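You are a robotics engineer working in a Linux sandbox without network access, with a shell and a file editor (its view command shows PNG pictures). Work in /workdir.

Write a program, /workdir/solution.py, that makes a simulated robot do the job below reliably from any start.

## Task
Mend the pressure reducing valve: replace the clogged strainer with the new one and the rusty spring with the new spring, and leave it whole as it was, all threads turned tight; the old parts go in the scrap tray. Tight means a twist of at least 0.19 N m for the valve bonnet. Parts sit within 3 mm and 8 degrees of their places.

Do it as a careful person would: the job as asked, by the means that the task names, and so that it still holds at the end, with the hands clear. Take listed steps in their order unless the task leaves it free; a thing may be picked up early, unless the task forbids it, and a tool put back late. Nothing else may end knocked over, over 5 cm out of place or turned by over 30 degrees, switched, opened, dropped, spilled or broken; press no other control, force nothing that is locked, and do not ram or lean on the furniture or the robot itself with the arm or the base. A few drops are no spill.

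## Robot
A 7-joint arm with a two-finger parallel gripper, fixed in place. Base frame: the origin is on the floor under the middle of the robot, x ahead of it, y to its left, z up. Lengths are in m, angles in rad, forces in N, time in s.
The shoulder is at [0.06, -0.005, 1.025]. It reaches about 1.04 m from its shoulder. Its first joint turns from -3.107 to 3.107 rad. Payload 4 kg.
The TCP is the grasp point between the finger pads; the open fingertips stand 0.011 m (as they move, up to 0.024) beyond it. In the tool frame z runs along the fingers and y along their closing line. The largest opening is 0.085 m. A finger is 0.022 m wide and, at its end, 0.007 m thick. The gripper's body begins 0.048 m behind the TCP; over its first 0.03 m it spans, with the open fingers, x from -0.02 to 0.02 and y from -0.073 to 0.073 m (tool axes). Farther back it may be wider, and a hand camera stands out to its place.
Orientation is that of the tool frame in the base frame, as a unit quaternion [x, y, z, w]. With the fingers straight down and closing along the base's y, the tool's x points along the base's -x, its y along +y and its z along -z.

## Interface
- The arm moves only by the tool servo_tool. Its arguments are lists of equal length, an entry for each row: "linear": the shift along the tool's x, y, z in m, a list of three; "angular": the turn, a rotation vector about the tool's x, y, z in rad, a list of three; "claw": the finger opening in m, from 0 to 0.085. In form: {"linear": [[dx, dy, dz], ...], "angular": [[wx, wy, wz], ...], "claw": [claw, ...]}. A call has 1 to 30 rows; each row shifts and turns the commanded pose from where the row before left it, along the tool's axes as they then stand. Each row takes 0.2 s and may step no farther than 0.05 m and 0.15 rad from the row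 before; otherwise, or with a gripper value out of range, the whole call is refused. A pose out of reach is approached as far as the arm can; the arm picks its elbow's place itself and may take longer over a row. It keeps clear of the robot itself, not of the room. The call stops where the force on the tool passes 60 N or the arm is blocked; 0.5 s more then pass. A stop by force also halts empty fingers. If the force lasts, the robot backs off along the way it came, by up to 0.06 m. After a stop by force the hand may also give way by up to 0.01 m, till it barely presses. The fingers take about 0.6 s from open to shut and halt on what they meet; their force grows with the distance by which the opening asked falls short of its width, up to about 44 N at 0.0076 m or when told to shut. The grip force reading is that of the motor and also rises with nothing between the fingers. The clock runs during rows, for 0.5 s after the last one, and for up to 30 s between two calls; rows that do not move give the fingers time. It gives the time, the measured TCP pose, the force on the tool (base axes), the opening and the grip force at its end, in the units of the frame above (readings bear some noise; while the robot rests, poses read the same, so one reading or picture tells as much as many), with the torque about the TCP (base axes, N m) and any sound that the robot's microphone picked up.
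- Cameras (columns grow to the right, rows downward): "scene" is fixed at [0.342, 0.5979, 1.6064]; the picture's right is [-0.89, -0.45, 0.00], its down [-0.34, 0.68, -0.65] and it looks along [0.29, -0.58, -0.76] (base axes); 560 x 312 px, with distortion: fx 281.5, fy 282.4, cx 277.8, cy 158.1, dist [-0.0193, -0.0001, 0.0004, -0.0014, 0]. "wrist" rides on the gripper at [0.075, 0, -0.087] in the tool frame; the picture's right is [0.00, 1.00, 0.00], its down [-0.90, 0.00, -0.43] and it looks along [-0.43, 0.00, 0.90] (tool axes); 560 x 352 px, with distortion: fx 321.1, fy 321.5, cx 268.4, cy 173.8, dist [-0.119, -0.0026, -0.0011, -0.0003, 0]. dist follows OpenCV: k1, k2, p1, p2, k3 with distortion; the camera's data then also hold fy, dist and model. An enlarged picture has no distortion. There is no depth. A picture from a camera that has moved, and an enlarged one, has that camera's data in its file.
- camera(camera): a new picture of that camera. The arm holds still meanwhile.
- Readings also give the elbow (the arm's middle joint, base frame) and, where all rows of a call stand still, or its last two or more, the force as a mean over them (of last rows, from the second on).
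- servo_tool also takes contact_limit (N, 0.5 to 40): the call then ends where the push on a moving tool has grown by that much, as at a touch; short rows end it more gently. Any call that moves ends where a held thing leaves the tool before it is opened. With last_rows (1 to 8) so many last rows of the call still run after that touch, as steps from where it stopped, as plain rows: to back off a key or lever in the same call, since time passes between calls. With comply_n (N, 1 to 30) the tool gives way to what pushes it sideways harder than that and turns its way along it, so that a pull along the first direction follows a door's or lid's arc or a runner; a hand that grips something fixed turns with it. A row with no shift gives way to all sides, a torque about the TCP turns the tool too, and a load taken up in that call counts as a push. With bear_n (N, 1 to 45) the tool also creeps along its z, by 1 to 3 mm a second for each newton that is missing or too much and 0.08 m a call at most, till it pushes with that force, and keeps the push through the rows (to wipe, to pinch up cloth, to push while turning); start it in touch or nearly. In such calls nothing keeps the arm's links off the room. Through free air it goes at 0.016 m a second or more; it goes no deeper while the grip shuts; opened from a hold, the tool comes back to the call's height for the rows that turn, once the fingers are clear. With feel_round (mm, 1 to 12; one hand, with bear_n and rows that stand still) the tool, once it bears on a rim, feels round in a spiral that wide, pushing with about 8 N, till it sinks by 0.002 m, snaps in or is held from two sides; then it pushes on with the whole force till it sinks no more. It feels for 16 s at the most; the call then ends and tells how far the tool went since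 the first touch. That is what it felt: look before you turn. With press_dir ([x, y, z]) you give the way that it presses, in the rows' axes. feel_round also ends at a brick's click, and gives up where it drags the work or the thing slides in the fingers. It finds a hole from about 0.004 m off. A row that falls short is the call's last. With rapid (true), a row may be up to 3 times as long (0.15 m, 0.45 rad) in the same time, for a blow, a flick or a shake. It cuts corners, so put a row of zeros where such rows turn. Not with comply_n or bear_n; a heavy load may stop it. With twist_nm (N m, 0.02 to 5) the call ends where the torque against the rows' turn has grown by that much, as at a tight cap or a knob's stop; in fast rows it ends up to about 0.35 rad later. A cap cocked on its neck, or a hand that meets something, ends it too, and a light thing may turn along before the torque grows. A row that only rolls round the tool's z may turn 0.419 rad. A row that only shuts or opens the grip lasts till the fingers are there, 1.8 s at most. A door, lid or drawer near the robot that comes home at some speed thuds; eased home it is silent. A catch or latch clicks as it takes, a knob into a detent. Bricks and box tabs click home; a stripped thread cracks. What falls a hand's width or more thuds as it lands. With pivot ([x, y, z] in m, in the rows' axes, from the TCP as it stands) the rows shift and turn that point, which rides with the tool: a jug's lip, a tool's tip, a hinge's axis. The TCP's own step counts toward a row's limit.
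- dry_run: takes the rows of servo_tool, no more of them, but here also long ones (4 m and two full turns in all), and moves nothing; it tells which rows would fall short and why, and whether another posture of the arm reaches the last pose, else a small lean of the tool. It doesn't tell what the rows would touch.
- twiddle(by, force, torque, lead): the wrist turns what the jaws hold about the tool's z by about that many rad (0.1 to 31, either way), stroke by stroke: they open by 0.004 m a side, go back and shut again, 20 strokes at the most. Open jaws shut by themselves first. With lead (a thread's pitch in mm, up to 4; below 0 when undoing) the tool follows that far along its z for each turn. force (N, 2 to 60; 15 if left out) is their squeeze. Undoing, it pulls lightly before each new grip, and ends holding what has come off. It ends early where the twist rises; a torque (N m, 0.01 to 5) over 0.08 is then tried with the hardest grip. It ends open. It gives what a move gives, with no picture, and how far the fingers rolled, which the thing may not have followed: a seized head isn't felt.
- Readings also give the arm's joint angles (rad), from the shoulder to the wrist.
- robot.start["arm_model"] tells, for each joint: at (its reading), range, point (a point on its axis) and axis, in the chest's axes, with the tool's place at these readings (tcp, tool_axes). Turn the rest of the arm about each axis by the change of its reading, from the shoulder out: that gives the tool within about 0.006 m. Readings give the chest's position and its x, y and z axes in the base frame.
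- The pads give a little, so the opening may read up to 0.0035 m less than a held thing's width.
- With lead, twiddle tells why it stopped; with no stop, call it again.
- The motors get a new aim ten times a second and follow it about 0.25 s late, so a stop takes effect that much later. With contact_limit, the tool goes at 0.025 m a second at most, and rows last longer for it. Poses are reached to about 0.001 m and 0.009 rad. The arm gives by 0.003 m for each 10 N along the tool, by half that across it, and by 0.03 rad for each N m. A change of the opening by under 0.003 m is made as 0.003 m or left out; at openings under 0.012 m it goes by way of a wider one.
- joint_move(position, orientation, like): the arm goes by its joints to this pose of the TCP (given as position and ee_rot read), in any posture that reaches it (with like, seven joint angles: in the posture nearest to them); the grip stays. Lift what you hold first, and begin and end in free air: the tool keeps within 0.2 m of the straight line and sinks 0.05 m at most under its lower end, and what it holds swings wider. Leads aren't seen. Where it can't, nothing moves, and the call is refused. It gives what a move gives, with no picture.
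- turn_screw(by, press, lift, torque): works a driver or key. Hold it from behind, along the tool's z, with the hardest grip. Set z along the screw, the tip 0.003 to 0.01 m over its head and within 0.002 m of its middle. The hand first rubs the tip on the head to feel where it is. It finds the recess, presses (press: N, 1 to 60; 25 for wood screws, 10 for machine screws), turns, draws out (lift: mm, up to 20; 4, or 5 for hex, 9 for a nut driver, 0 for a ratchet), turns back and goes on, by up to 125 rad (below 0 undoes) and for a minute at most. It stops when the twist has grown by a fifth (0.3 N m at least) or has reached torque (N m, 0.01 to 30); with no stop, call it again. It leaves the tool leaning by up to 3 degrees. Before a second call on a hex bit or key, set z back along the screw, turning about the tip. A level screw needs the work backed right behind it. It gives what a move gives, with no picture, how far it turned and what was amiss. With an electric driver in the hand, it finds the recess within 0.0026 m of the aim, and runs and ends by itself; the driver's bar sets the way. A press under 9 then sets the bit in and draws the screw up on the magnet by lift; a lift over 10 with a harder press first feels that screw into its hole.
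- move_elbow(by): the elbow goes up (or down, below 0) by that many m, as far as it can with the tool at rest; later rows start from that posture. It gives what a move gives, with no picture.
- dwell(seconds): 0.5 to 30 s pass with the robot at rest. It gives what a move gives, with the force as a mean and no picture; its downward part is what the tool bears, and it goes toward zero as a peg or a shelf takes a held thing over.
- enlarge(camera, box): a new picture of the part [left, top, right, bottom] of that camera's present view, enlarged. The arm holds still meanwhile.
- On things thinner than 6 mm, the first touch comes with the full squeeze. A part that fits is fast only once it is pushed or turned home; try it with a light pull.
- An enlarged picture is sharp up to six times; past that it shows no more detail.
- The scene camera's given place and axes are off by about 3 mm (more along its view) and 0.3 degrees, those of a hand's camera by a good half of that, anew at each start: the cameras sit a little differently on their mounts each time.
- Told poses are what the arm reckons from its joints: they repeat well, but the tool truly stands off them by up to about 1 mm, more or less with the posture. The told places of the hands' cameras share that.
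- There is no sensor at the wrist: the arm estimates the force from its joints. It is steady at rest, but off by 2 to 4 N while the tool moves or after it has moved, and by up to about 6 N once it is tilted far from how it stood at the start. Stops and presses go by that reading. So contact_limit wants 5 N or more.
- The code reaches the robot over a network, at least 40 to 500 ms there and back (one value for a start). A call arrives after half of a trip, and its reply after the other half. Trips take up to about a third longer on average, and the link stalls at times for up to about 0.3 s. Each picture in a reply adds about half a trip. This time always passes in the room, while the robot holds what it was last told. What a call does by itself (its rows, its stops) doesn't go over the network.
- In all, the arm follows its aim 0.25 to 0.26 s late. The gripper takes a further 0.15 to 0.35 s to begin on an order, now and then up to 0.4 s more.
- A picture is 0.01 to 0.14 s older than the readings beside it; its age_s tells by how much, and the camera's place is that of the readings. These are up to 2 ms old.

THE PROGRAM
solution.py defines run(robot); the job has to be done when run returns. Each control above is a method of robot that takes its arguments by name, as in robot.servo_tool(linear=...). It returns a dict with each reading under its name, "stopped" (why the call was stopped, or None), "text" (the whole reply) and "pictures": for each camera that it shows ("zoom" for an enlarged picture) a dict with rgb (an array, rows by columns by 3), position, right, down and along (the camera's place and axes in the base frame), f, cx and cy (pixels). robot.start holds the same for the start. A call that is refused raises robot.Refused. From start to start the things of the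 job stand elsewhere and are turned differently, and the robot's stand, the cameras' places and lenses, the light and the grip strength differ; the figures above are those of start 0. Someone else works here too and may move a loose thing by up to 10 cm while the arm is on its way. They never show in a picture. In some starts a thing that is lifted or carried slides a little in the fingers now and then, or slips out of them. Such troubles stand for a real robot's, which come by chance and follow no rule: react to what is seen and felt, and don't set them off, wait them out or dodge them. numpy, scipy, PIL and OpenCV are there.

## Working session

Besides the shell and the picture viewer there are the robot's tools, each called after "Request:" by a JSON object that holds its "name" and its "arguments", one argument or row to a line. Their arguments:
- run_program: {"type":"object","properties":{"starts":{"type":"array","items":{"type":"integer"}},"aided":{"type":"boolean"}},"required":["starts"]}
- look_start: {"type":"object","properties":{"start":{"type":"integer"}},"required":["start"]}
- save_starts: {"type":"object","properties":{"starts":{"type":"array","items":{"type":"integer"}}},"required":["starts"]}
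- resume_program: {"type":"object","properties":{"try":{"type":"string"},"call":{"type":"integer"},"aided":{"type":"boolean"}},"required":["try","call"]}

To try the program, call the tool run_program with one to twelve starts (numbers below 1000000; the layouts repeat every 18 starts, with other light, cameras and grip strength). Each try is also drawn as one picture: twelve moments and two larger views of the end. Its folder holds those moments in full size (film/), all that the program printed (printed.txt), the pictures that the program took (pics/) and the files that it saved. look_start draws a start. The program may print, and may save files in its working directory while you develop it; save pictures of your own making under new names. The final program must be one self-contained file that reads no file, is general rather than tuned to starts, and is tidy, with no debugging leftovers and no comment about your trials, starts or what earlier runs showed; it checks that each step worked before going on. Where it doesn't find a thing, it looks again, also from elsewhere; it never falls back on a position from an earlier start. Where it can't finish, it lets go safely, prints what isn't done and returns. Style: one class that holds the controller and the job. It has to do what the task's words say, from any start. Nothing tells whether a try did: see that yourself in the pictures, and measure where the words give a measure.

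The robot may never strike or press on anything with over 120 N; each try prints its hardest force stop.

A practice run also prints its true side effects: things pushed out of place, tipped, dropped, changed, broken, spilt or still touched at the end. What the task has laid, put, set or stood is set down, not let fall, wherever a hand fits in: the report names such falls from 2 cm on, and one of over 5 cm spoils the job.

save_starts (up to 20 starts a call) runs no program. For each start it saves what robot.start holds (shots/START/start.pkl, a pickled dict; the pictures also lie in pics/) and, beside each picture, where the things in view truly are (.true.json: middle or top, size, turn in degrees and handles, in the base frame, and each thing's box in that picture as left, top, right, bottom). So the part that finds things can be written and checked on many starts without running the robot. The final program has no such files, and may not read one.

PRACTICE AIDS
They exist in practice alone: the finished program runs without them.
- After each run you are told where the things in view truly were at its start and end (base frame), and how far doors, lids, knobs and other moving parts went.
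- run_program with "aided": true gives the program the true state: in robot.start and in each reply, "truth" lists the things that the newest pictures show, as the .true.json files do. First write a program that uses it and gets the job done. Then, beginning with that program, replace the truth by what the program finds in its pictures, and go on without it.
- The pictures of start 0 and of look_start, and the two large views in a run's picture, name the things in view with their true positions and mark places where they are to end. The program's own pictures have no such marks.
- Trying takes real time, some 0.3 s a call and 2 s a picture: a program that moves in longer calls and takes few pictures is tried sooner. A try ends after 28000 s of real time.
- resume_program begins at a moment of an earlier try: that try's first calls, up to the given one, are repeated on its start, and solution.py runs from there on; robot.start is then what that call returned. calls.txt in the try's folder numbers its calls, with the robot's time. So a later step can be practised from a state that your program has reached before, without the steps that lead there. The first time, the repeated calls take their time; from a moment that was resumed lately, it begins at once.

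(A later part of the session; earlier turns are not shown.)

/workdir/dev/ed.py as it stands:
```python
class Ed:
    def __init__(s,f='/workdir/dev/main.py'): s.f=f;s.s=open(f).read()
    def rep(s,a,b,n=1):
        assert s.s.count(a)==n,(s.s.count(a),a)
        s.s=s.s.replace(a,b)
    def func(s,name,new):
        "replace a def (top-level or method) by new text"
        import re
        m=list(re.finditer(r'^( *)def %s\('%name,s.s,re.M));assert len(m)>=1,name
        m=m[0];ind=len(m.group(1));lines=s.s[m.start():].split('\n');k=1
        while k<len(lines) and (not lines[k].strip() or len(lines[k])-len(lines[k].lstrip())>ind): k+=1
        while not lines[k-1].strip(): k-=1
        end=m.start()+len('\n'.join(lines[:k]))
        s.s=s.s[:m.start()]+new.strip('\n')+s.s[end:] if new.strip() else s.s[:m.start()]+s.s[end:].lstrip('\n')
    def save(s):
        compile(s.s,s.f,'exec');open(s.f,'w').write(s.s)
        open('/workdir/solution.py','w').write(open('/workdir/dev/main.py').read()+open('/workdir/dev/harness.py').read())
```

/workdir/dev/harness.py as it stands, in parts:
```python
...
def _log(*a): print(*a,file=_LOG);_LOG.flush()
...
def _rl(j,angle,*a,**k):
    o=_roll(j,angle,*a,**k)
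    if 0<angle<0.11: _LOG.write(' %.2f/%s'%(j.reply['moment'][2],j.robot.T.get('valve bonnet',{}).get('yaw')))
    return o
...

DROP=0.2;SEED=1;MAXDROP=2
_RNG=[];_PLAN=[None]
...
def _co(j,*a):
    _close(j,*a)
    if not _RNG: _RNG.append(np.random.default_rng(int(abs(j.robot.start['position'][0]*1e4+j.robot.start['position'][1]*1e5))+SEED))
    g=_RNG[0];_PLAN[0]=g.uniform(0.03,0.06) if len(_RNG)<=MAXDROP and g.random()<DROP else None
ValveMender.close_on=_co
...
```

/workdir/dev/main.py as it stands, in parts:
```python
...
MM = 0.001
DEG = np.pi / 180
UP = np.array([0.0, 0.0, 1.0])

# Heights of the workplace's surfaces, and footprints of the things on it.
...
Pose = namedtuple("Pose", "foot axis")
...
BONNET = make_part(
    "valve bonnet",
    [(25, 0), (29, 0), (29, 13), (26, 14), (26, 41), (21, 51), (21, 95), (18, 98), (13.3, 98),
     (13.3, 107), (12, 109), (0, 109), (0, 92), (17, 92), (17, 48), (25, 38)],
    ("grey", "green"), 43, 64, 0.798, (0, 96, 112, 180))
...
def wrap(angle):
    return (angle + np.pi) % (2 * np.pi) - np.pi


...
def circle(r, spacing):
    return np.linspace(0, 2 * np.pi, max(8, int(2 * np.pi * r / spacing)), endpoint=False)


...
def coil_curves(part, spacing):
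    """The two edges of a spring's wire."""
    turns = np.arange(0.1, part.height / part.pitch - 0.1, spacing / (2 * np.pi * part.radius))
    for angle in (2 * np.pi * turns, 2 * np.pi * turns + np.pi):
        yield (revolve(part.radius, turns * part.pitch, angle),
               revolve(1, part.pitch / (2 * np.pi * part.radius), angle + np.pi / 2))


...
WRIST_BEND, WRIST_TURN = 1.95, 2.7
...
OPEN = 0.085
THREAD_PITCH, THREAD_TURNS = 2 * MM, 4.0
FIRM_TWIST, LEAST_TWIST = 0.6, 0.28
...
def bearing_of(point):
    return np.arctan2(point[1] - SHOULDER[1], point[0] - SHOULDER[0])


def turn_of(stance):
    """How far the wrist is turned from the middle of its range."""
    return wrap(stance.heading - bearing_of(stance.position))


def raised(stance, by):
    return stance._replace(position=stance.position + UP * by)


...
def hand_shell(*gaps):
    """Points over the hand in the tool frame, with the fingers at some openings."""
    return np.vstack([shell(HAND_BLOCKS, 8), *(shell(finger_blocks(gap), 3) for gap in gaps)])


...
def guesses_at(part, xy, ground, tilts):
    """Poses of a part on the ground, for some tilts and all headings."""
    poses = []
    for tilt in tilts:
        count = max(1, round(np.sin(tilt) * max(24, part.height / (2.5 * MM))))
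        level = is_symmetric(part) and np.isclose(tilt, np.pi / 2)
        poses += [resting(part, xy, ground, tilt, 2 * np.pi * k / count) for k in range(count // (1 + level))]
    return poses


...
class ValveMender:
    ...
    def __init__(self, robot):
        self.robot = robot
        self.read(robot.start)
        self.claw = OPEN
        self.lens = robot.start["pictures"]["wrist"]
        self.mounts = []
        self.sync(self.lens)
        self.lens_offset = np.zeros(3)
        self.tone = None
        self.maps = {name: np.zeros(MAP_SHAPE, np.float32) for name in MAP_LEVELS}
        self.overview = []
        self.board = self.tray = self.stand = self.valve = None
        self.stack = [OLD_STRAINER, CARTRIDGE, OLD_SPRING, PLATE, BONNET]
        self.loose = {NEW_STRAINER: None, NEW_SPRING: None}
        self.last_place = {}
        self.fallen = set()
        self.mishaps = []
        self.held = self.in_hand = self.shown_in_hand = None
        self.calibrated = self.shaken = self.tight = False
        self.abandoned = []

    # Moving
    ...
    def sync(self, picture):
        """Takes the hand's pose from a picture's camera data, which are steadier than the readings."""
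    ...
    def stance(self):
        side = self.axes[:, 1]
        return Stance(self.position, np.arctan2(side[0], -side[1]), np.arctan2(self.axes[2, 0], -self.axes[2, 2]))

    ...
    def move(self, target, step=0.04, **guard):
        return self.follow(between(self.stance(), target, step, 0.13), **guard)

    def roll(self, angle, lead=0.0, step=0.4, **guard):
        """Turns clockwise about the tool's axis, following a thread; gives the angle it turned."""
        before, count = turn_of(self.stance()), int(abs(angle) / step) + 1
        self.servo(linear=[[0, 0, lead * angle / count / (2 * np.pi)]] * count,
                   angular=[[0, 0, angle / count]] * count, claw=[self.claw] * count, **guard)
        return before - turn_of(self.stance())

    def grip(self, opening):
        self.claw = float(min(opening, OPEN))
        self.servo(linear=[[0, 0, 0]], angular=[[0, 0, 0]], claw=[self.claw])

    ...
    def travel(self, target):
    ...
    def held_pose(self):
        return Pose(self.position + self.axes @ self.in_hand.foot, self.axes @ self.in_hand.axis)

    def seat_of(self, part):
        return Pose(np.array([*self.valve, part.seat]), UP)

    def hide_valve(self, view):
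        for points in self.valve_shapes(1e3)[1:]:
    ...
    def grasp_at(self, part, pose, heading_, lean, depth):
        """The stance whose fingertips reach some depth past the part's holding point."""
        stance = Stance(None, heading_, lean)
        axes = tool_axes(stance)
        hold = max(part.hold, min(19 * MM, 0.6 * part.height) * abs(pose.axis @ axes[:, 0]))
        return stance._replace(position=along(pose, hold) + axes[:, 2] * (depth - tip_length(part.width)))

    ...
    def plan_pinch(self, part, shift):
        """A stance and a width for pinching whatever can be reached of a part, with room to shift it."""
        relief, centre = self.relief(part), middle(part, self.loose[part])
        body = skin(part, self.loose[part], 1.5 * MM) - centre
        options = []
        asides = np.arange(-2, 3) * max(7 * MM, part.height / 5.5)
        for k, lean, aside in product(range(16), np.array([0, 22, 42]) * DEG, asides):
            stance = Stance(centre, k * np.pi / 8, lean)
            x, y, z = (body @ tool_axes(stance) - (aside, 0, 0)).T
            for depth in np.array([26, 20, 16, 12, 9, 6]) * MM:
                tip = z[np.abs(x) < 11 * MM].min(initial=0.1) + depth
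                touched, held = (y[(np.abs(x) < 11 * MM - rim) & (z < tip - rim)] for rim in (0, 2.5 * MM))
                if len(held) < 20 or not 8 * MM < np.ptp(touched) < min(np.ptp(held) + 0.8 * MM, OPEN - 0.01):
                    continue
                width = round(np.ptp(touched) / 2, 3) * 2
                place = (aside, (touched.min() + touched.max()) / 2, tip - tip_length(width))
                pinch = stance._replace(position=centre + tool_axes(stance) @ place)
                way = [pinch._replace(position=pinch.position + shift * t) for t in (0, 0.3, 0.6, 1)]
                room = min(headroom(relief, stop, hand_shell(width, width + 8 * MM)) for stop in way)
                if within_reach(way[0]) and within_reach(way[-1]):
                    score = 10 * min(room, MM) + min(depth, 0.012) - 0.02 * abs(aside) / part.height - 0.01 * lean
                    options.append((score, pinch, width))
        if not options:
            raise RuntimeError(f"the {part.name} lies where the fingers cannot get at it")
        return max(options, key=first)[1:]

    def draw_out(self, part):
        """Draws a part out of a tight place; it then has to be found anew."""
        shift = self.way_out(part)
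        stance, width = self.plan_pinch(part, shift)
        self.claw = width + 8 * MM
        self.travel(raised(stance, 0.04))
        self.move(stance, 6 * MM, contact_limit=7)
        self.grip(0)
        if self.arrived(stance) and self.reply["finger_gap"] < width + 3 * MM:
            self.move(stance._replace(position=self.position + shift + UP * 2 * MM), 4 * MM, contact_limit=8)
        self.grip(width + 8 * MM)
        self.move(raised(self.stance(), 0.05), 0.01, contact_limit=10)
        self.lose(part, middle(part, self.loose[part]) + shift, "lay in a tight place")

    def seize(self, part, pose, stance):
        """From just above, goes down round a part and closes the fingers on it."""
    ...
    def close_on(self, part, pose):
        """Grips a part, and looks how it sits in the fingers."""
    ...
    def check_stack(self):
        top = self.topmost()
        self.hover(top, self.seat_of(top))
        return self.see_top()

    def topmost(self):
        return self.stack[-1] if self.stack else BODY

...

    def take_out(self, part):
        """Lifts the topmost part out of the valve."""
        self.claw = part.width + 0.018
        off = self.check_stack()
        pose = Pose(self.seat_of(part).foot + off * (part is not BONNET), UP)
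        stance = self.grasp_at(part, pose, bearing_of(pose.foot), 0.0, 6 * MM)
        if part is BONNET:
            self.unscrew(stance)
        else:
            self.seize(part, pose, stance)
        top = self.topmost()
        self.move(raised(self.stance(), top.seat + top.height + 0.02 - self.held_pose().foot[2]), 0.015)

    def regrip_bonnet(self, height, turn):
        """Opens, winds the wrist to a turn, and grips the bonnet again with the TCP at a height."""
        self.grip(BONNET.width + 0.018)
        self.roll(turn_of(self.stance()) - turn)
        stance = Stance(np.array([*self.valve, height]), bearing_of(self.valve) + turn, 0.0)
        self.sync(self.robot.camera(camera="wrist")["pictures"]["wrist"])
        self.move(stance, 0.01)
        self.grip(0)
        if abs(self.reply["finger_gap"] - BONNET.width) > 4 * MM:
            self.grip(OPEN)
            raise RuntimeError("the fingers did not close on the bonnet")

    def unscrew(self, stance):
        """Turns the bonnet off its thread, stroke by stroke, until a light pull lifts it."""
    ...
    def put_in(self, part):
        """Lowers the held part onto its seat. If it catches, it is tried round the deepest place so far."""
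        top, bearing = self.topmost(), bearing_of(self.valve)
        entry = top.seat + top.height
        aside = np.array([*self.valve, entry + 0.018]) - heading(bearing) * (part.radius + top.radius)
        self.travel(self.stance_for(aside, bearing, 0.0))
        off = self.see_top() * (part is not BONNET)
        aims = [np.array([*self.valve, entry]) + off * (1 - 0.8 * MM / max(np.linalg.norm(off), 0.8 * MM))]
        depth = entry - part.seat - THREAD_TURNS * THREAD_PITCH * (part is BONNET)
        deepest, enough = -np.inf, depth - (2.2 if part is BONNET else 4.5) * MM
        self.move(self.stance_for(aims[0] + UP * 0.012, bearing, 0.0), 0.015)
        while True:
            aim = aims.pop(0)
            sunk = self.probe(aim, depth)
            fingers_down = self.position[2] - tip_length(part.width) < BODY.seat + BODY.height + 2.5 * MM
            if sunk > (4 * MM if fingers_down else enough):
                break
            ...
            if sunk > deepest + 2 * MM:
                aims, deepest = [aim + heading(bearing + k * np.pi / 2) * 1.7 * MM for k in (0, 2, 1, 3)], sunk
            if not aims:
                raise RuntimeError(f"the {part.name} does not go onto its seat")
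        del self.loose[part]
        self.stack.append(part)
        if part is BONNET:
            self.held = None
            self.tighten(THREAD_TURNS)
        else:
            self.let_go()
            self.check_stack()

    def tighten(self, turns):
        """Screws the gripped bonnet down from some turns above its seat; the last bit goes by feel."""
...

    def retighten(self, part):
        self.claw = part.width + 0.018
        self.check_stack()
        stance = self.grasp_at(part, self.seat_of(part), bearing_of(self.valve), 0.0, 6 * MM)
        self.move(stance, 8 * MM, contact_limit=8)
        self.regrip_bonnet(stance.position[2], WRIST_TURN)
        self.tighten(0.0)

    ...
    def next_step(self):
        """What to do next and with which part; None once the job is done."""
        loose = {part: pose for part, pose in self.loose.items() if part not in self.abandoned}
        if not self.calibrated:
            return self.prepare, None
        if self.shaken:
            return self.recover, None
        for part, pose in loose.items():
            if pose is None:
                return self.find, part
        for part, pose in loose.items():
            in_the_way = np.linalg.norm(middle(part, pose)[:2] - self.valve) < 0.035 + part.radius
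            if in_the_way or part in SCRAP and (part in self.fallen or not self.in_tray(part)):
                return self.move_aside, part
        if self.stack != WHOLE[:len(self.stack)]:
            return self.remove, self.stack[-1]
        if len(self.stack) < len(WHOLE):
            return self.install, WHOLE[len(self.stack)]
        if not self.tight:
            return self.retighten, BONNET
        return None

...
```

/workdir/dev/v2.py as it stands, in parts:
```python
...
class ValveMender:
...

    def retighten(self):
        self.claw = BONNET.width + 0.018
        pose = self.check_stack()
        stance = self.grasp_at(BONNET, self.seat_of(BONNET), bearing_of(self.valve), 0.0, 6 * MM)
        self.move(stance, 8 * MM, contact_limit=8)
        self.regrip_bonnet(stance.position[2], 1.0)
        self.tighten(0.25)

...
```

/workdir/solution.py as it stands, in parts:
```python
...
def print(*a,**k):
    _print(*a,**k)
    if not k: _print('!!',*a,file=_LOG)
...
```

View /tmp/a.png

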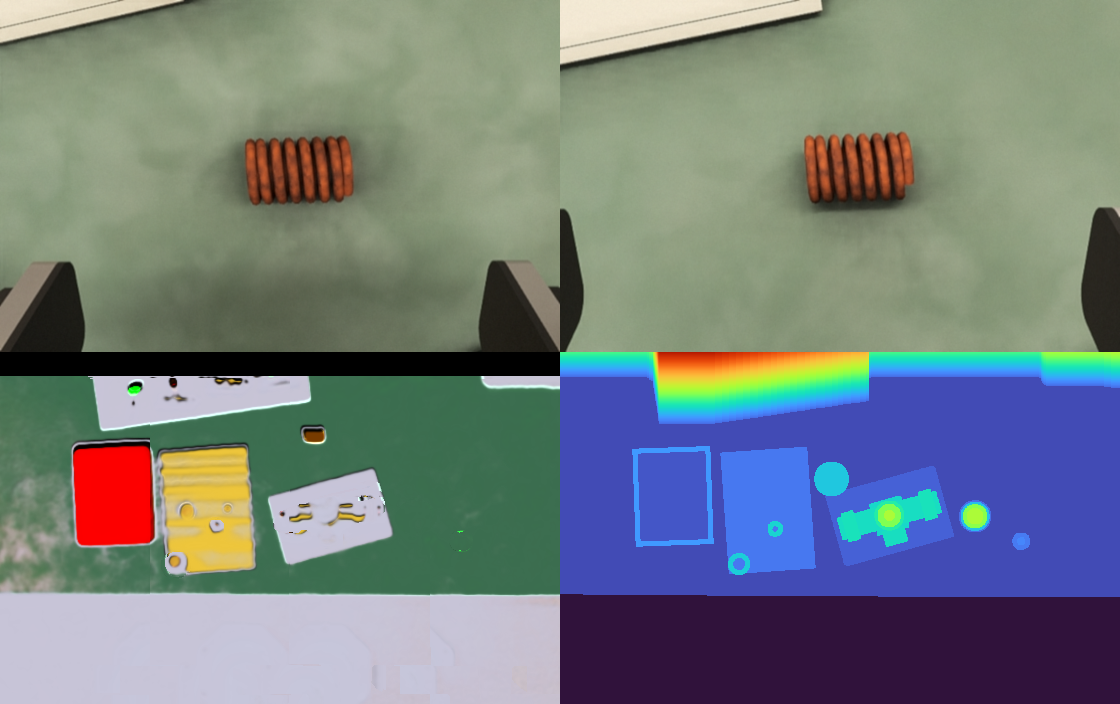

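```bash
cd /workdir/dev; grep -E "^ *#(22[6-9]|23[0-9]|33[5-9]|34[0-5]) " ../runs/032_start7/log.txt | cut -c1-200; cat > exp_bonnet.py <<'EOF'
def run(robot):
    r=robot
    def T(o):
        t={x['name']:x for x in o.get('truth',[])}
        b=t.get('valve bonnet',{});return b.get('yaw'),b.get('foot_top_z'),t.get('reducing valve stand',{}).get('yaw')
    def show(tag,o):
        c=r.camera(camera='scene')
        print(tag,o['position'][2],o['force'],o['moment'],o['finger_gap'],(o['stopped'] or '')[:60],T(c))
    o=r.start;print(o['position'],o['ee_rot'])
    dz=o['position'][2]-(0.806+0.064+0.0154)
    show('down',r.servo_tool(linear=[[0,0,dz/8]]*8,angular=[[0,0,0]]*8,claw=[0.061]*8))
    show('grip',r.servo_tool(linear=[[0,0,0]],angular=[[0,0,0]],claw=[0]))
    show('pull',r.servo_tool(linear=[[0,0,-0.0017]]*3,angular=[[0,0,0]]*3,claw=[0]*3,contact_limit=10))
    show('back',r.servo_tool(linear=[[0,0,0.0017]]*3,angular=[[0,0,0]]*3,claw=[0]*3,contact_limit=10))
    for k in range(6):
        show('turn',r.servo_tool(linear=[[0,0,-0.0001]]*1,angular=[[0,0,-0.35]]*1,claw=[0]*1))
    show('pull',r.servo_tool(linear=[[0,0,-0.0017]]*3,angular=[[0,0,0]]*3,claw=[0]*3,contact_limit=10))
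EOF
cp exp_bonnet.py ../solution.py
```

```text
  #226 watch: spring plate 0.80 at [568.9, -204.1, 746.5] tilt 180 err [-0.1, -0.1, -0.5] truetilt 180
  #228 watch: spring plate 0.80 at [568.6, -204.1, 746.5] tilt 180 err [-0.4, -0.1, -0.5] truetilt 180
  #231 see_in_hand: 0.10 [-0.7, 21.9] 168 | 0.14 [-0.7, 20.3] 168 | 0.16 [0.3, 18.9] 164 true ([-2.6, 11.4], 157) gap 30.4
  #232 plan_spot: [552.0, -258.0] turn 0 lean 67
  #235 see_in_hand: 0.18 [-0.7, 20.3] 168 | 0.24 [-0.7, 7.4] 168 | 0.44 [-3.0, 12.5] -154 true ([-2.4, 11.5], 154) gap 30.4
  #235 check_hold: at [531.1, -246.8, 785.6] tilt 154 err [-0.9, 0.2, -2.4] truetilt 154
  #235 plan_spot: [552.0, -258.0] turn 0 lean 26
    #238 servo_tool stop: row 7: the force on the tool chang F [0.7, -1.2, 1.5] M [0.25, -0.02, -0.15] z 0.7661 ('foot est 763.7', [0.733, 0.777]) 
  #335 watch: spring plate 0.59 at [556.5, -243.6, 746.5] tilt 180 err [-0.5, 3.4, -4.5] truetilt 180
  #338 see_in_hand: 0.37 [-0.2, 21.7] 168 | 0.57 [-0.1, 18.6] 168 | 0.63 [2.1, 15.0] 170 true ([1.3, 15.6], 179) gap 29.9
  #339 plan_spot: [544.0, -302.0] turn 0 lean 67
  #342 see_in_hand: 0.58 [-0.1, 18.6] 168 | 0.61 [0.0, 17.7] 168 | 0.64 [2.3, 14.4] 170 true ([1.4, 15.9], 168) gap 29.9
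  #342 check_hold: at [526.9, -291.9, 777.2] tilt 168 err [-2.1, 1.1, -5.8] truetilt 168
  #342 plan_spot: [544.0, -302.0] turn 0 lean 67
    #345 servo_tool stop: row 8: the force on the tool chang F [0.9, -2.3, 2.4] M [0.26, -0.08, -0.26] z 0.7603 ('foot est 753.2', [0.737, 0.775]) 
```

Request:
{"name": "resume_program", "arguments": {
  "try": "runs/032_start4",
  "call": 83,
  "aided": true
}}

```text
start 4: the program ran to its end; ended at 251 s after 22 calls; force stops 0; side effects: rv bonnet is still touched; picture: runs/033_start4/film.png
truly, at the start (base frame, m): new strainer middle [0.427, 0.085, 0.759], turned -84.0 degrees; new spring middle [0.518, 0.04, 0.777], turned -84.0 degrees; valve bonnet middle [0.565, -0.16, 0.853], turned -90.0 degrees; scrap top [0.546, 0.309, 0.744], turned -64.0 degrees
truly, at the end (base frame, m): new strainer middle [0.427, 0.085, 0.759], turned -84.0 degrees; new spring middle [0.518, 0.04, 0.777], turned -84.0 degrees; valve bonnet middle [0.566, -0.159, 0.865], turned -14.0 degrees; scrap top [0.546, 0.309, 0.744], turned -64.0 degrees; reducing valve stand middle [0.565, -0.16, 0.775], turned -89.0 degrees; spares board middle [0.594, 0.088, 0.748], turned -84.0 degrees; reducing valve leaflet middle [0.841, 0.022, 0.873], turned -90.0 degrees
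[0.5661, -0.1605, 0.9522] [0.989, -0.148, -0.001, -0.003]
down 0.8858 [-3.8, -0.1, 1.9] [0.05, -0.6, -0.05] 0.0612  (-17.0, [0.806, 0.915], -90.0)
grip 0.8864 [-3.4, 0.5, 1.8] [0.02, -0.53, -0.04] 0.0424  (-17.0, [0.806, 0.915], -90.0)
pull 0.8912 [-3.3, -0.9, 1.5] [0.19, -0.5, -0.13] 0.0424  (-17.0, [0.811, 0.92], -90.0)
back 0.8862 [-3.6, -0.6, 3.1] [0.03, -0.61, -0.03] 0.0424  (-17.0, [0.806, 0.915], -90.0)
turn 0.8861 [-0.9, 0.2, 1.6] [-0.04, -0.26, -0.59] 0.0439  (-15.0, [0.806, 0.915], -90.0)
turn 0.8861 [1.8, 1.2, -0.9] [0.05, -0.05, -0.57] 0.0436  (-15.0, [0.806, 0.915], -90.0)
turn 0.8863 [-5.4, 1.3, -0.3] [-0.23, -0.47, -0.24] 0.0428  (-15.0, [0.806, 0.915], -90.0)
turn 0.8863 [-3.0, 2.0, 0.3] [0.14, -0.15, -0.68] 0.0439  (-15.0, [0.806, 0.915], -90.0)
turn 0.8866 [-4.7, 1.7, 1.8] [0.04, -0.32, -0.7] 0.0436  (-15.0, [0.806, 0.915], -89.0)
turn 0.887 [-4.8, 0.3, 3.5] [-0.27, -0.46, -0.35] 0.0428  (-15.0, [0.806, 0.915], -89.0)
pull 0.8914 [-2.3, 0.0, 0.5] [-0.06, -0.33, -0.03] 0.0428  (-14.0, [0.81, 0.92], -89.0)
```

```bash
cd /workdir/dev; python - <<'EOF'
from ed import Ed
e=Ed()
e.func('seat_of','''    def seat_of(self, part):
        rise = self.unscrewed * THREAD_PITCH if part is BONNET else 0.0
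        return Pose(np.array([*self.valve, part.seat + rise]), UP)
''')
e.rep("        self.abandoned = []\n","        self.unscrewed = 0.0\n        self.abandoned = []\n")
e.func('take_out','''    def take_out(self, part):
        """Lifts the topmost part out of the valve."""
        if part is BONNET:
            self.unscrew()
        else:
            self.claw = part.width + 0.018
            off = self.check_stack()
            pose = Pose(self.seat_of(part).foot + off, UP)
            self.seize(part, pose, self.grasp_at(part, pose, bearing_of(pose.foot), 0.0, 6 * MM))
        top = self.topmost()
        self.move(raised(self.stance(), top.seat + top.height + 0.02 - self.held_pose().foot[2]), 0.015)

    def bonnet_stance(self, turn):
        return self.grasp_at(BONNET, self.seat_of(BONNET), bearing_of(self.valve) + turn, 0.0, 6 * MM)

    def reach_for_bonnet(self):
        self.claw = BONNET.width + 0.018
        self.check_stack()
        if not self.move(self.bonnet_stance(0.0), 8 * MM, contact_limit=8):
            self.move(raised(self.stance(), 0.06))
            raise RuntimeError("the fingers met something on their way to the bonnet")
''')
e.func('regrip_bonnet','''    def regrip_bonnet(self, turn):
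        """Opens, winds the wrist to a turn, and grips the bonnet again."""
        self.grip(BONNET.width + 0.018)
        self.roll(turn_of(self.stance()) - turn)
        self.sync(self.robot.camera(camera="wrist")["pictures"]["wrist"])
        self.move(self.bonnet_stance(turn), 0.01)
        self.grip(0)
        if abs(self.reply["finger_gap"] - BONNET.width) > 4 * MM:
            self.grip(OPEN)
            raise RuntimeError("the fingers did not close on the bonnet")

    def screw(self, angle, **guard):
        """Turns the gripped bonnet clockwise along its thread; gives the angle it turned."""
        turned = self.roll(angle, THREAD_PITCH, **guard)
        self.unscrewed = np.clip(self.unscrewed - turned / TURN, 0, THREAD_TURNS)
        return turned
''')
e.func('unscrew','''    def unscrew(self):
        """Turns the bonnet to the end of its thread, stroke by stroke, until a light pull lifts it."""
        self.reach_for_bonnet()
        self.tight = False
        for count in range(12):
            if self.unscrewed < THREAD_TURNS:
                stroke = min((THREAD_TURNS + 0.2 - self.unscrewed) * TURN, 2 * WRIST_TURN)
            else:
                stroke = np.pi if count else 0.0
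            self.regrip_bonnet(-stroke / 2)
            if stroke:
                self.screw(-stroke, twist_nm=0.45 if self.unscrewed > 3 else 1.5)
            if self.unscrewed < THREAD_TURNS:
                continue
            start = self.stance()
            if self.move(raised(start, 5 * MM), 2 * MM, contact_limit=10):
                self.close_on(BONNET, Pose(self.seat_of(BONNET).foot + UP * (self.position - start.position), UP))
                return
            self.move(start)
        self.grip(OPEN)
        raise RuntimeError("the bonnet does not come off")
''')
e.rep("            if self.unscrewed < THREAD_TURNS:\n                continue\n","            if self.unscrewed < THREAD_TURNS and not self.reply[\"stopped\"]:\n                continue\n")
e.rep('''                self.close_on(BONNET, Pose(self.seat_of(BONNET).foot + UP * (self''','''                self.unscrewed = THREAD_TURNS
                self.close_on(BONNET, Pose(self.seat_of(BONNET).foot + UP * (self''')
e.rep("depth = entry - part.seat - THREAD_TURNS * THREAD_PITCH * (part is BONNET)","depth = entry - self.seat_of(part).foot[2]")
e.rep("self.tighten(THREAD_TURNS)","self.tighten()")
e.func('tighten','''    def tighten(self):
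        """Screws the gripped bonnet down; the last bit, and any bit where it drags, goes by feel."""
        turned, twists = 0.0, [0.0]
        snug, wary = (self.unscrewed - 0.2) * TURN, 0.0
        while not self.tight and turned < snug + 1.2 * TURN and len(twists) < 200:
            room = turn_of(self.stance()) + WRIST_TURN
            if room < 0.2:
                self.regrip_bonnet(WRIST_TURN)
            elif wary <= turned < snug - 0.1:
                turned += self.screw(min(room, snug - turned), twist_nm=FIRM_TWIST)
                wary = turned + 0.5 * bool(self.reply["stopped"])
            else:
                turned += self.screw(0.1 if twists[-1] < 0.17 else 0.04)
                twists.append(self.reply["moment"][2])
                self.tight = twists[-1] > FIRM_TWIST or len(twists) > 21 and np.median(twists[-21:]) > LEAST_TWIST
        print(f"The bonnet was turned {turned / TURN:.2f} times, up to {max(twists):.2f} N m.")
        self.grip(BONNET.width + 0.018)
        self.check_stack()
        if not self.tight:
            raise RuntimeError("the bonnet does not get tight")
''')
e.func('retighten','''    def retighten(self):
        self.reach_for_bonnet()
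        self.regrip_bonnet(WRIST_TURN)
        self.tighten()
''')
e.rep("return self.retighten, BONNET","return self.retighten, None")
e.rep("DEG = np.pi / 180\n","DEG = np.pi / 180\nTURN = 2 * np.pi\n")
e.s=e.s.replace("/ (2 * np.pi)]]","/ TURN]]").replace("% (2 * np.pi) - np.pi","% TURN - np.pi").replace("(2 * np.pi * part.radius)","(TURN * part.radius)").replace("2 * np.pi * turns","TURN * turns").replace("np.linspace(0, 2 * np.pi, max(8, int(2 * np.pi * r","np.linspace(0, TURN, max(8, int(TURN * r").replace("2 * np.pi * k / count","TURN * k / count")
e.rep('''        self.claw = width + 8 * MM
        self.travel(raised(stance, 0.04))''','''        self.claw = width + 10 * MM
        self.travel(raised(stance, 0.04))''')
e.rep('''self.reply["finger_gap"] < width + 3 * MM:''','''self.reply["finger_gap"] < width + 7 * MM:''')
e.rep("        self.grip(width + 8 * MM)\n","        self.grip(width + 10 * MM)\n")
e.rep("hand_shell(width, width + 8 * MM)","hand_shell(width, width + 10 * MM)")
e.save()
h=Ed('/workdir/dev/harness.py')
h.rep("g.uniform(0.03,0.06)","g.uniform(0.015,0.035)")
h.rep("SEED=1","SEED=2")
h.rep("DROP=0.2;","DROP=0.25;")
h.rep("MAXDROP=2","MAXDROP=3")
h.rep("    if 0<angle<0.11:","    if angle<-0.5 and j.claw==0: _log('   undo %.2f got %.2f M %s'%(angle,o,j.reply['moment'][2]))\n    if 0<angle<0.11:")
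h.save()
EOF
grep -n "2 \* np.pi" main.py
```

```text
17:TURN = 2 * np.pi
```

Request:
{"name": "run_program", "arguments": {
  "starts": [1,4,6,9,10,11,12,14],
  "aided": true
}}

```text
start 1: the program ran to its end; ended at 857 s after 438 calls; force stops 0; side effects: none; picture: runs/034_start1/film.png
truly, at the start (base frame, m): new strainer middle [0.406, 0.041, 0.774], turned -30.0 degrees; new spring middle [0.447, 0.125, 0.752], turned -3.0 degrees; valve bonnet middle [0.515, -0.21, 0.853], turned -90.0 degrees; scrap top [0.517, 0.223, 0.744], turned -95.0 degrees; spares board middle [0.52, 0.018, 0.748], turned -86.0 degrees
truly, at the end (base frame, m): valve bonnet middle [0.515, -0.21, 0.853], turned -104.0 degrees; clogged strainer middle [0.48, 0.202, 0.761], turned -34.0 degrees; rusty spring middle [0.532, 0.201, 0.764], turned -40.0 degrees; scrap top [0.517, 0.223, 0.744], turned -95.0 degrees; spares board middle [0.52, 0.018, 0.748], turned -86.0 degrees; reducing valve stand middle [0.515, -0.21, 0.775], turned -90.0 degrees; reducing valve leaflet middle [0.819, 0.083, 0.873], turned -84.0 degrees
152 s: the valve bonnet slipped out of the fingers
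228 s: the valve bonnet slipped out of the fingers
INJECTED drop of spring plate at [-1.1, -171.6, 31.9]
524 s: the spring plate slipped out of the fingers
INJECTED drop of valve bonnet at [130.9, -12.8, 32.6]
595 s: the valve bonnet slipped out of the fingers
INJECTED drop of valve bonnet at [129.1, -13.9, 29.5]
674 s: the valve bonnet slipped out of the fingers
The bonnet was turned 4.01 times, up to 0.68 N m.
The valve is mended.

start 4: the program ran to its end; ended at 682 s after 356 calls; force stops 0; side effects: none; picture: runs/034_start4/film.png
truly, at the start (base frame, m): new strainer middle [0.427, 0.085, 0.759], turned -84.0 degrees; new spring middle [0.518, 0.04, 0.777], turned -84.0 degrees; valve bonnet middle [0.565, -0.16, 0.853], turned -90.0 degrees; scrap top [0.546, 0.309, 0.744], turned -64.0 degrees
truly, at the end (base frame, m): valve bonnet middle [0.565, -0.16, 0.853], turned -156.0 degrees; clogged strainer middle [0.564, 0.289, 0.761], turned -43.0 degrees; rusty spring middle [0.512, 0.271, 0.764], turned -41.0 degrees; scrap top [0.546, 0.309, 0.744], turned -64.0 degrees; spares board middle [0.594, 0.088, 0.748], turned -84.0 degrees; reducing valve stand middle [0.565, -0.16, 0.775], turned -90.0 degrees
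INJECTED drop of valve cartridge at [69.8, -180.8, 26.9]
358 s: the valve cartridge slipped out of the fingers
INJECTED drop of valve cartridge at [70.7, -182.0, 25.3]
426 s: the valve cartridge slipped out of the fingers
The bonnet was turned 4.00 times, up to 0.70 N m.
The valve is mended.

start 6: the program ran to its end; ended at 611 s after 377 calls; force stops 0; side effects: none; picture: runs/034_start6/film.png
truly, at the start (base frame, m): new strainer middle [0.567, 0.191, 0.774], turned 75.0 degrees; new spring middle [0.573, 0.101, 0.777], turned 107.0 degrees; valve bonnet middle [0.665, -0.11, 0.853], turned -90.0 degrees; scrap top [0.704, 0.321, 0.744], turned -87.0 degrees
truly, at the end (base frame, m): valve bonnet middle [0.665, -0.11, 0.853], turned -156.0 degrees; clogged strainer middle [0.676, 0.351, 0.761], turned 36.0 degrees; rusty spring middle [0.663, 0.302, 0.764], turned -43.0 degrees; scrap top [0.704, 0.321, 0.744], turned -87.0 degrees; reducing valve stand middle [0.665, -0.11, 0.775], turned -90.0 degrees
INJECTED drop of spring plate at [-0.2, -2.1, 154.7]
178 s: the spring plate slipped out of the fingers
INJECTED drop of rusty spring at [-0.6, -0.5, 112.2]
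241 s: the rusty spring slipped out of the fingers
INJECTED drop of rusty spring at [-1.0, -0.5, 118.4]
282 s: the rusty spring slipped out of the fingers
The bonnet was turned 4.01 times, up to 0.86 N m.
The valve is mended.

start 9: the program ran to its end; ended at 1304 s after 691 calls; force stops 0; side effects: rv strainer on the floor; rv cartridge on the floor; picture: runs/034_start9/film.png
truly, at the start (base frame, m): new strainer middle [0.507, 0.09, 0.774], turned -3.0 degrees; new spring middle [0.533, -0.055, 0.777], turned -152.0 degrees; valve bonnet middle [0.615, -0.21, 0.853], turned -90.0 degrees; scrap top [0.63, 0.254, 0.744], turned -74.0 degrees
truly, at the end (base frame, m): valve cartridge middle [0.268, -0.02, 0.019], turned 17.0 degrees; new spring middle [0.533, -0.055, 0.777], turned -152.0 degrees; spring plate middle [0.724, -0.242, 0.751], turned -89.0 degrees; valve bonnet middle [0.616, -0.382, 0.794], turned -170.0 degrees; clogged strainer middle [0.644, 0.234, 0.761], turned -47.0 degrees; rusty spring middle [0.595, 0.221, 0.764], turned -57.0 degrees; scrap top [0.63, 0.254, 0.744], turned -74.0 degrees; spares board middle [0.627, 0.03, 0.748], turned -89.0 degrees
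INJECTED drop of rusty spring at [-1.4, 1.2, 127.8]
187 s: the rusty spring slipped out of the fingers
INJECTED drop of new strainer at [-109.6, 297.2, 37.1]
315 s: the new strainer slipped out of the fingers
523 s: the new strainer is nowhere to be seen
596 s: the valve cartridge is not where it was
652 s: the new strainer does not sit in the valve
INJECTED drop of valve cartridge at [-44.8, -275.2, 29.9]
750 s: the valve cartridge slipped out of the fingers
808 s: the new strainer does not sit in the valve
903 s: the new strainer does not sit in the valve
1004 s: the new strainer does not sit in the valve
1102 s: the new strainer does not sit in the valve
1200 s: the new strainer does not sit in the valve
1296 s: the new strainer does not sit in the valve
Not done: the new strainer is not in the valve; the valve cartridge is not in the valve; the new spring is not in the valve; the spring plate is not in the valve; the valve bonnet is not in the valve; the bonnet is not tightened

start 10: the program ran to its end; ended at 677 s after 395 calls; force stops 0; side effects: none; picture: runs/034_start10/film.png
truly, at the start (base frame, m): new strainer middle [0.48, 0.047, 0.774], turned 105.0 degrees; new spring middle [0.423, -0.002, 0.777], turned 116.0 degrees; valve bonnet middle [0.515, -0.21, 0.853], turned -90.0 degrees; scrap top [0.503, 0.259, 0.744], turned -89.0 degrees; scrap tray middle [0.503, 0.259, 0.755], turned -89.0 degrees; spares board middle [0.527, 0.039, 0.748], turned -85.0 degrees
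truly, at the end (base frame, m): valve bonnet middle [0.515, -0.21, 0.853], turned -154.0 degrees; clogged strainer middle [0.549, 0.235, 0.761], turned -39.0 degrees; rusty spring middle [0.496, 0.239, 0.764], turned -46.0 degrees; scrap top [0.503, 0.259, 0.744], turned -89.0 degrees; spares board middle [0.527, 0.039, 0.748], turned -85.0 degrees; reducing valve leaflet middle [0.792, 0.031, 0.873], turned -91.0 degrees; reducing valve stand middle [0.515, -0.21, 0.775], turned -90.0 degrees
INJECTED drop of spring plate at [0.3, 0.4, 146.0]
182 s: the spring plate slipped out of the fingers
INJECTED drop of spring plate at [0.5, -1.1, 153.3]
232 s: the spring plate slipped out of the fingers
INJECTED drop of rusty spring at [-0.4, -0.3, 125.7]
300 s: the rusty spring slipped out of the fingers
The bonnet was turned 4.08 times, up to 0.55 N m.
The valve is mended.

start 11: the program ran to its end; ended at 670 s after 372 calls; force stops 0; side effects: none; picture: runs/034_start11/film.png
truly, at the start (base frame, m): new strainer middle [0.571, 0.144, 0.774], turned -97.0 degrees; new spring middle [0.629, 0.006, 0.777], turned 163.0 degrees; valve bonnet middle [0.665, -0.16, 0.853], turned -90.0 degrees; scrap top [0.671, 0.312, 0.744], turned -87.0 degrees
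truly, at the end (base frame, m): valve bonnet middle [0.665, -0.16, 0.853], turned -156.0 degrees; clogged strainer middle [0.704, 0.29, 0.761], turned -30.0 degrees; rusty spring middle [0.656, 0.294, 0.764], turned -48.0 degrees; scrap top [0.671, 0.312, 0.744], turned -87.0 degrees; spares board middle [0.686, 0.083, 0.748], turned -91.0 degrees; reducing valve stand middle [0.665, -0.16, 0.775], turned -90.0 degrees
INJECTED drop of clogged strainer at [-0.2, -0.1, 85.1]
263 s: the clogged strainer slipped out of the fingers
INJECTED drop of clogged strainer at [-0.4, 0.1, 84.2]
312 s: the clogged strainer slipped out of the fingers
INJECTED drop of clogged strainer at [0.7, -0.1, 78.3]
357 s: the clogged strainer slipped out of the fingers
The bonnet was turned 4.01 times, up to 0.73 N m.
The valve is mended.

start 12: the program ran to its end; ended at 507 s after 308 calls; force stops 0; side effects: none; picture: runs/034_start12/film.png
truly, at the start (base frame, m): new strainer middle [0.581, 0.049, 0.774], turned 119.0 degrees; new spring middle [0.551, -0.058, 0.777], turned -95.0 degrees; valve bonnet middle [0.615, -0.26, 0.853], turned -90.0 degrees; scrap top [0.635, 0.218, 0.744], turned -87.0 degrees
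truly, at the end (base frame, m): valve bonnet middle [0.615, -0.26, 0.853], turned -152.0 degrees; clogged strainer middle [0.668, 0.194, 0.761], turned -47.0 degrees; rusty spring middle [0.615, 0.194, 0.764], turned -51.0 degrees; scrap top [0.635, 0.218, 0.744], turned -87.0 degrees; spares board middle [0.634, -0.025, 0.748], turned -95.0 degrees
INJECTED drop of valve cartridge at [-0.2, 0.9, 81.3]
215 s: the valve cartridge slipped out of the fingers
The bonnet was turned 3.99 times, up to 0.58 N m.
The valve is mended.

start 14: the program ran to its end; ended at 736 s after 403 calls; force stops 0; side effects: none; picture: runs/034_start14/film.png
truly, at the start (base frame, m): new strainer middle [0.583, 0.071, 0.774], turned 5.0 degrees; new spring middle [0.634, 0.013, 0.777], turned -86.0 degrees; valve bonnet middle [0.665, -0.16, 0.853], turned -90.0 degrees; scrap top [0.658, 0.312, 0.744], turned -58.0 degrees
truly, at the end (base frame, m): valve bonnet middle [0.665, -0.16, 0.853], turned -158.0 degrees; clogged strainer middle [0.673, 0.297, 0.761], turned -94.0 degrees; rusty spring middle [0.628, 0.269, 0.764], turned -47.0 degrees; scrap top [0.658, 0.312, 0.744], turned -58.0 degrees; spares board middle [0.686, 0.079, 0.748], turned -91.0 degrees; reducing valve stand middle [0.665, -0.16, 0.775], turned -90.0 degrees
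INJECTED drop of clogged strainer at [-1.6, 0.1, 78.0]
267 s: the clogged strainer slipped out of the fingers
INJECTED drop of valve cartridge at [-77.0, -142.5, 21.9]
393 s: the valve cartridge slipped out of the fingers
INJECTED drop of spring plate at [-50.7, -268.3, 24.8]
514 s: the spring plate slipped out of the fingers
The bonnet was turned 4.01 times, up to 0.62 N m.
The valve is mended.
```

```bash
cd /workdir; awk '/install new strainer/{f=1} f' runs/034_start9/log.txt | grep -v "survey\|check_hold" | cut -c1-200 | sed -n 1,95p; grep -h undo runs/034_start4/log.txt runs/034_start1/log.txt | head -14
```

```text
#180 t300 install new strainer
  #180 plan_grasp: turn 0 lean -0 depth 6.0 open 56
  #183 watch: new strainer 0.76 at [508.2, 91.0, 774.0] tilt 0 err [1.2, 1.0, -0.0] truetilt 0
  #185 watch: new strainer 0.68 at [507.3, 90.8, 774.0] tilt 0 err [0.3, 0.8, -0.0] truetilt 0
  #188 see_in_hand: 0.61 [-0.8, 27.8] -0 | 0.61 [-0.9, 28.1] -0 | 0.62 [-2.2, 29.6] 0 true ([-1.3, 27.9], 0) gap 38.4
!! INJECTED drop of new strainer at [-109.6, 297.2, 37.1]
!! 315 s: the new strainer slipped out of the fingers
#193 t315 recover
#204 t335 find new strainer
  #204 candidates: new strainer 24 [[535.0, 81.0], [568.0, -118.0], [535.0, 49.0], [580.0, -169.0]] true [0.882, 0.065, 0.019]
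  #208 inspect: new strainer near [535.0, 81.0] 0.08 at [538.9, 95.2, 775.8] tilt 90 err [-343.1, 30.2, 756.8] truetilt 90 cpu 4
  #212 inspect: new strainer near [508.0, 87.7] 0.09 at [490.1, 94.4, 775.8] tilt 90 err [-391.9, 29.4, 756.8] truetilt 90 cpu 5
  #216 inspect: new strainer near [568.0, -118.0] 0.31 at [575.1, -119.1, 766.8] tilt 90 err [-306.9, -184.1, 747.8] truetilt 90 cpu 6
  #220 inspect: new strainer near [535.0, 49.0] 0.04 at [539.0, 70.7, 775.8] tilt 90 err [-343.0, 5.7, 756.8] truetilt 90 cpu 4
  #224 inspect: new strainer near [616.5, -209.6] 0.34 at [617.2, -210.5, 809.0] tilt 0 err [-264.8, -275.5, 790.0] truetilt 90 cpu 6
  #234 candidates: new strainer 22 [[528.0, 85.0], [521.0, 1.0], [563.0, -133.0], [563.0, -289.0]] true [0.882, 0.065, 0.019]
  #238 inspect: new strainer near [521.0, 1.0] 0.03 at [528.5, 23.0, 758.8] tilt 90 err [-353.5, -42.0, 739.8] truetilt 90 cpu 6
  #242 inspect: new strainer near [563.0, -289.0] 0.34 at [566.3, -302.0, 758.8] tilt 90 err [-315.7, -367.0, 739.8] truetilt 90 cpu 6
  #246 inspect: new strainer near [626.0, 106.0] 0.11 at [632.7, 99.7, 758.8] tilt 90 err [-249.3, 34.7, 739.8] truetilt 90 cpu 6
  #250 inspect: new strainer near [575.0, -33.0] 0.09 at [594.3, -34.5, 775.8] tilt 90 err [-287.7, -99.5, 756.8] truetilt 90 cpu 5
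  #254 inspect: new strainer near [592.0, 96.0] 0.08 at [615.9, 99.6, 758.8] tilt 90 err [-266.1, 34.6, 739.8] truetilt 90 cpu 6
  #264 candidates: new strainer 24 [[469.0, 72.0], [572.0, -118.0], [533.0, 232.0], [557.0, 128.0]] true [0.882, 0.065, 0.019]
  #268 inspect: new strainer near [469.0, 72.0] 0.13 at [444.5, 82.7, 758.8] tilt 90 err [-437.5, 17.7, 739.8] truetilt 90
  #272 inspect: new strainer near [533.0, 232.0] 0.06 at [522.6, 243.0, 758.8] tilt 90 err [-359.4, 178.0, 739.8] truetilt 90 cpu 6
  #276 inspect: new strainer near [557.0, 128.0] 0.08 at [576.6, 102.7, 758.8] tilt 90 err [-305.4, 37.7, 739.8] truetilt 90 cpu 5
  #280 inspect: new strainer near [466.0, 352.0] 0.26 at [439.5, 353.9, 758.8] tilt 90 err [-442.5, 288.9, 739.8] truetilt 90
  #284 inspect: new strainer near [466.0, 325.0] 0.25 at [439.5, 330.3, 758.8] tilt 90 err [-442.5, 265.3, 739.8] truetilt 90
!! 523 s: the new strainer is nowhere to be seen
#284 t523 recover
#294 t546 find new strainer
  #294 candidates: new strainer 25 [[534.0, 81.0], [535.0, 53.0], [565.0, -118.0], [626.0, 85.0]] true [0.882, 0.065, 0.019]
  #298 inspect: new strainer near [534.0, 81.0] 0.07 at [539.0, 94.3, 775.8] tilt 90 err [-343.0, 29.3, 756.8] truetilt 90 cpu 4
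  #302 inspect: new strainer near [508.0, 87.7] 0.10 at [528.1, 95.6, 758.8] tilt 90 err [-353.9, 30.6, 739.8] truetilt 90 cpu 6
  #306 inspect: new strainer near [535.0, 53.0] 0.04 at [539.1, 74.7, 775.8] tilt 90 err [-342.9, 9.7, 756.8] truetilt 90 cpu 4
  #310 inspect: new strainer near [565.0, -118.0] 0.30 at [575.1, -119.7, 766.8] tilt 90 err [-306.9, -184.7, 747.8] truetilt 90 cpu 6
  #314 inspect: new strainer near [616.5, -209.6] 0.42 at [619.2, -211.7, 809.0] tilt 0 err [-262.8, -276.7, 790.0] truetilt 90 cpu 5
#314 t588 install valve cartridge
  #314 plan_grasp: turn -22 lean -0 depth 6.0 open 59
  #317 watch: valve cartridge 0.03 at [559.7, -447.5, 767.0] tilt 0 err [15.7, -37.5, 0.0] truetilt 0
!! 596 s: the valve cartridge is not where it was
#317 t596 recover
    #318 short: from [570, -465, 850] h-65 l-0 to [570, -465, 1050] h-65 l-0 got [569, -464, 975] h-65 l0 q [-0.74, 1.19, 0.24, 0.02, -0.24, 1.92, -0.38]
#328 t618 find valve cartridge
  #328 candidates: valve cartridge 19 [[546.0, -409.0], [635.0, -32.0], [586.0, -32.0], [530.0, -12.0]] true [0.544, -0.41, 0.767] cpu 13
  #332 inspect: valve cartridge near [546.0, -409.0] 0.89 at [545.2, -409.2, 767.0] tilt 0 err [1.2, 0.8, 0.0] truetilt 0
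#332 t639 install valve cartridge
  #332 plan_grasp: turn 22 lean -0 depth 6.0 open 59
  #335 watch: valve cartridge 0.88 at [545.0, -409.5, 767.0] tilt 0 err [1.0, 0.5, -0.0] truetilt 0
  #337 watch: valve cartridge 0.88 at [544.7, -409.6, 767.0] tilt 0 err [0.7, 0.4, 0.0] truetilt 0
  #340 see_in_hand: 0.76 [0.5, 25.2] 0 | 0.79 [0.4, 23.9] 0 | 0.82 [-1.8, 25.8] 3 true ([-1.5, 25.3], 0) gap 41.5
  #343 watch: new strainer 0.16 at [623.6, -209.8, 809.0] tilt 0 err [-258.4, -274.8, 790.0] truetilt 90
!! 652 s: the new strainer does not sit in the valve
#343 t652 recover
  #343 plan_spot: [572.0, -486.0] turn 0 lean 0
  #346 see_in_hand: 0.81 [0.4, 23.9] 0 | 0.80 [0.3, 24.0] 0 | 0.81 [-0.7, 25.1] 1 true ([-1.0, 25.6], 0) gap 41.5
  #346 plan_spot: [572.0, -486.0] turn 0 lean 0
    #349 servo_tool stop: row 7: the force on the tool chang F [0.6, -0.7, -0.7] M [0.14, 0.03, 0.03] z 0.7921 ('foot est 739.8', [0.74, 0.794]) 
  let_go at [571.7, -485.6, 766.8] tilt 0 err [0.7, -0.6, -0.2] truetilt 0 F [0.6, -0.7, -0.7]
  #353 watch: valve cartridge 0.88 at [571.9, -484.5, 767.0] tilt 0 err [0.9, 0.5, 0.0] truetilt 0
    #354 short: from [571, -486, 839] h-43 l-0 to [571, -486, 1050] h-43 l-0 got [570, -485, 932] h-43 l0 q [-0.76, 1.25, 0.15, 0.03, -0.15, 1.85, 0.01]
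#364 t686 find new strainer
  #364 candidates: new strainer 19 [[580.0, -171.0], [565.0, -249.0], [565.0, -117.0], [565.0, -291.0]] true [0.882, 0.065, 0.019]
  #368 inspect: new strainer near [616.5, -209.6] 0.34 at [617.3, -210.4, 809.0] tilt 0 err [-264.7, -275.4, 790.0] truetilt 90 cpu 5
  #372 inspect: new strainer near [580.0, -171.0] 0.34 at [580.6, -172.8, 766.8] tilt 90 err [-301.4, -237.8, 747.8] truetilt 90 cpu 5
  #376 inspect: new strainer near [616.5, -209.6] 0.38 at [618.0, -210.4, 809.0] tilt 0 err [-264.0, -275.4, 790.0] truetilt 90 cpu 5
  #380 inspect: new strainer near [565.0, -249.0] 0.37 at [578.4, -245.8, 758.8] tilt 90 err [-303.6, -310.8, 739.8] truetilt 90 cpu 5
  #384 inspect: new strainer near [565.0, -117.0] 0.28 at [565.4, -118.3, 758.8] tilt 90 err [-316.6, -183.3, 739.8] truetilt 90 cpu 5
#384 t729 install valve cartridge
  #384 plan_grasp: turn 45 lean -0 depth 6.0 open 59
  #387 watch: valve cartridge 0.88 at [572.1, -484.6, 767.0] tilt 0 err [1.1, 0.4, 0.0] truetilt 0
  #389 watch: valve cartridge 0.88 at [571.7, -484.9, 767.0] tilt 0 err [0.7, 0.1, 0.0] truetilt 0
  #392 see_in_hand: 0.77 [1.1, 25.4] -0 | 0.76 [1.0, 25.0] -0 | 0.78 [-0.7, 26.4] 3 true ([-0.1, 25.5], 0) gap 41.5
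!! INJECTED drop of valve cartridge at [-44.8, -275.2, 29.9]
!! 750 s: the valve cartridge slipped out of the fingers
#397 t750 recover
    #398 short: from [571, -485, 867] h2 l-0 to [571, -485, 1050] h2 l-0 got [570, -484, 934] h2 l-0 q [-0.76, 1.25, 0.12, 0.04, -0.11, 1.85, 0.8]
#408 t770 find valve cartridge
  #408 candidates: valve cartridge 17 [[573.0, -483.0], [585.0, -31.0], [577.0, -250.0], [579.0, -170.0]] true [0.572, -0.485, 0.767] cpu 13
  #412 inspect: valve cartridge near [573.0, -483.0] 0.88 at [571.9, -483.6, 767.0] tilt 0 err [-0.1, 1.4, 0.0] truetilt 0
#412 t791 install valve cartridge
  #412 plan_grasp: turn -68 lean -0 depth 6.0 open 59
  #415 watch: valve cartridge 0.84 at [572.8, -484.2, 767.0] tilt 0 err [0.8, 0.8, 0.0] truetilt 0
  #417 watch: valve cartridge 0.86 at [573.3, -484.0, 767.0] tilt 0 err [1.3, 1.0, 0.0] truetilt 0
  #420 see_in_hand: 0.71 [-1.3, 23.9] -0 | 0.76 [-1.1, 25.4] -0 | 0.80 [-1.4, 24.4] 4 true ([1.3, 24.1], 0) gap 41.5
  #423 watch: new strainer 0.18 at [623.1, -209.9, 809.0] tilt 0 err [-258.9, -274.9, 790.0] truetilt 90
!! 808 s: the new strainer does not sit in the valve
#423 t808 recover
  #423 plan_spot: [564.0, -354.0] turn 0 lean -0
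  #426 see_in_hand: 0.75 [-1.1, 25.4] -0 | 0.75 [-1.0, 25.3] -0 | 0.79 [-2.1, 25.5] 3 true ([0.3, 24.1], 0) gap 41.5
  #426 plan_spot: [552.0, -350.0] turn 0 lean -0
    #429 servo_tool stop: row 7: the force on the tool chang F [-2.3, -2.8, -0.1] M [0.57, -0.4, 0.09] z 0.7909 ('foot est 739.8', [0.74, 0.794]) 
  let_go at [552.1, -350.5, 766.8] tilt 0 err [0.1, 0.5, -0.2] truetilt 0 F [-2.3, -2.8, -0.1]
  #433 watch: valve cartridge 0.86 at [553.1, -350.1, 767.0] tilt 0 err [1.1, 0.9, 0.0] truetilt 0
#444 t842 find new strainer
  #444 candidates: new strainer 20 [[580.0, -171.0], [565.0, -249.0], [568.0, -291.0], [565.0, -120.0]] true [0.882, 0.065, 0.019]
   undo -5.40 got -5.41 M 0.0
   undo -5.40 got -5.40 M -0.15
   undo -5.40 got -5.40 M -0.02
   undo -5.40 got -5.40 M -0.07
   undo -4.77 got -4.78 M -0.18
   undo -5.40 got -5.41 M -0.01
   undo -5.40 got -5.40 M -0.13
   undo -5.40 got -5.40 M 0.12
   undo -5.40 got -5.41 M 0.0
   undo -4.78 got -4.77 M -0.05
```

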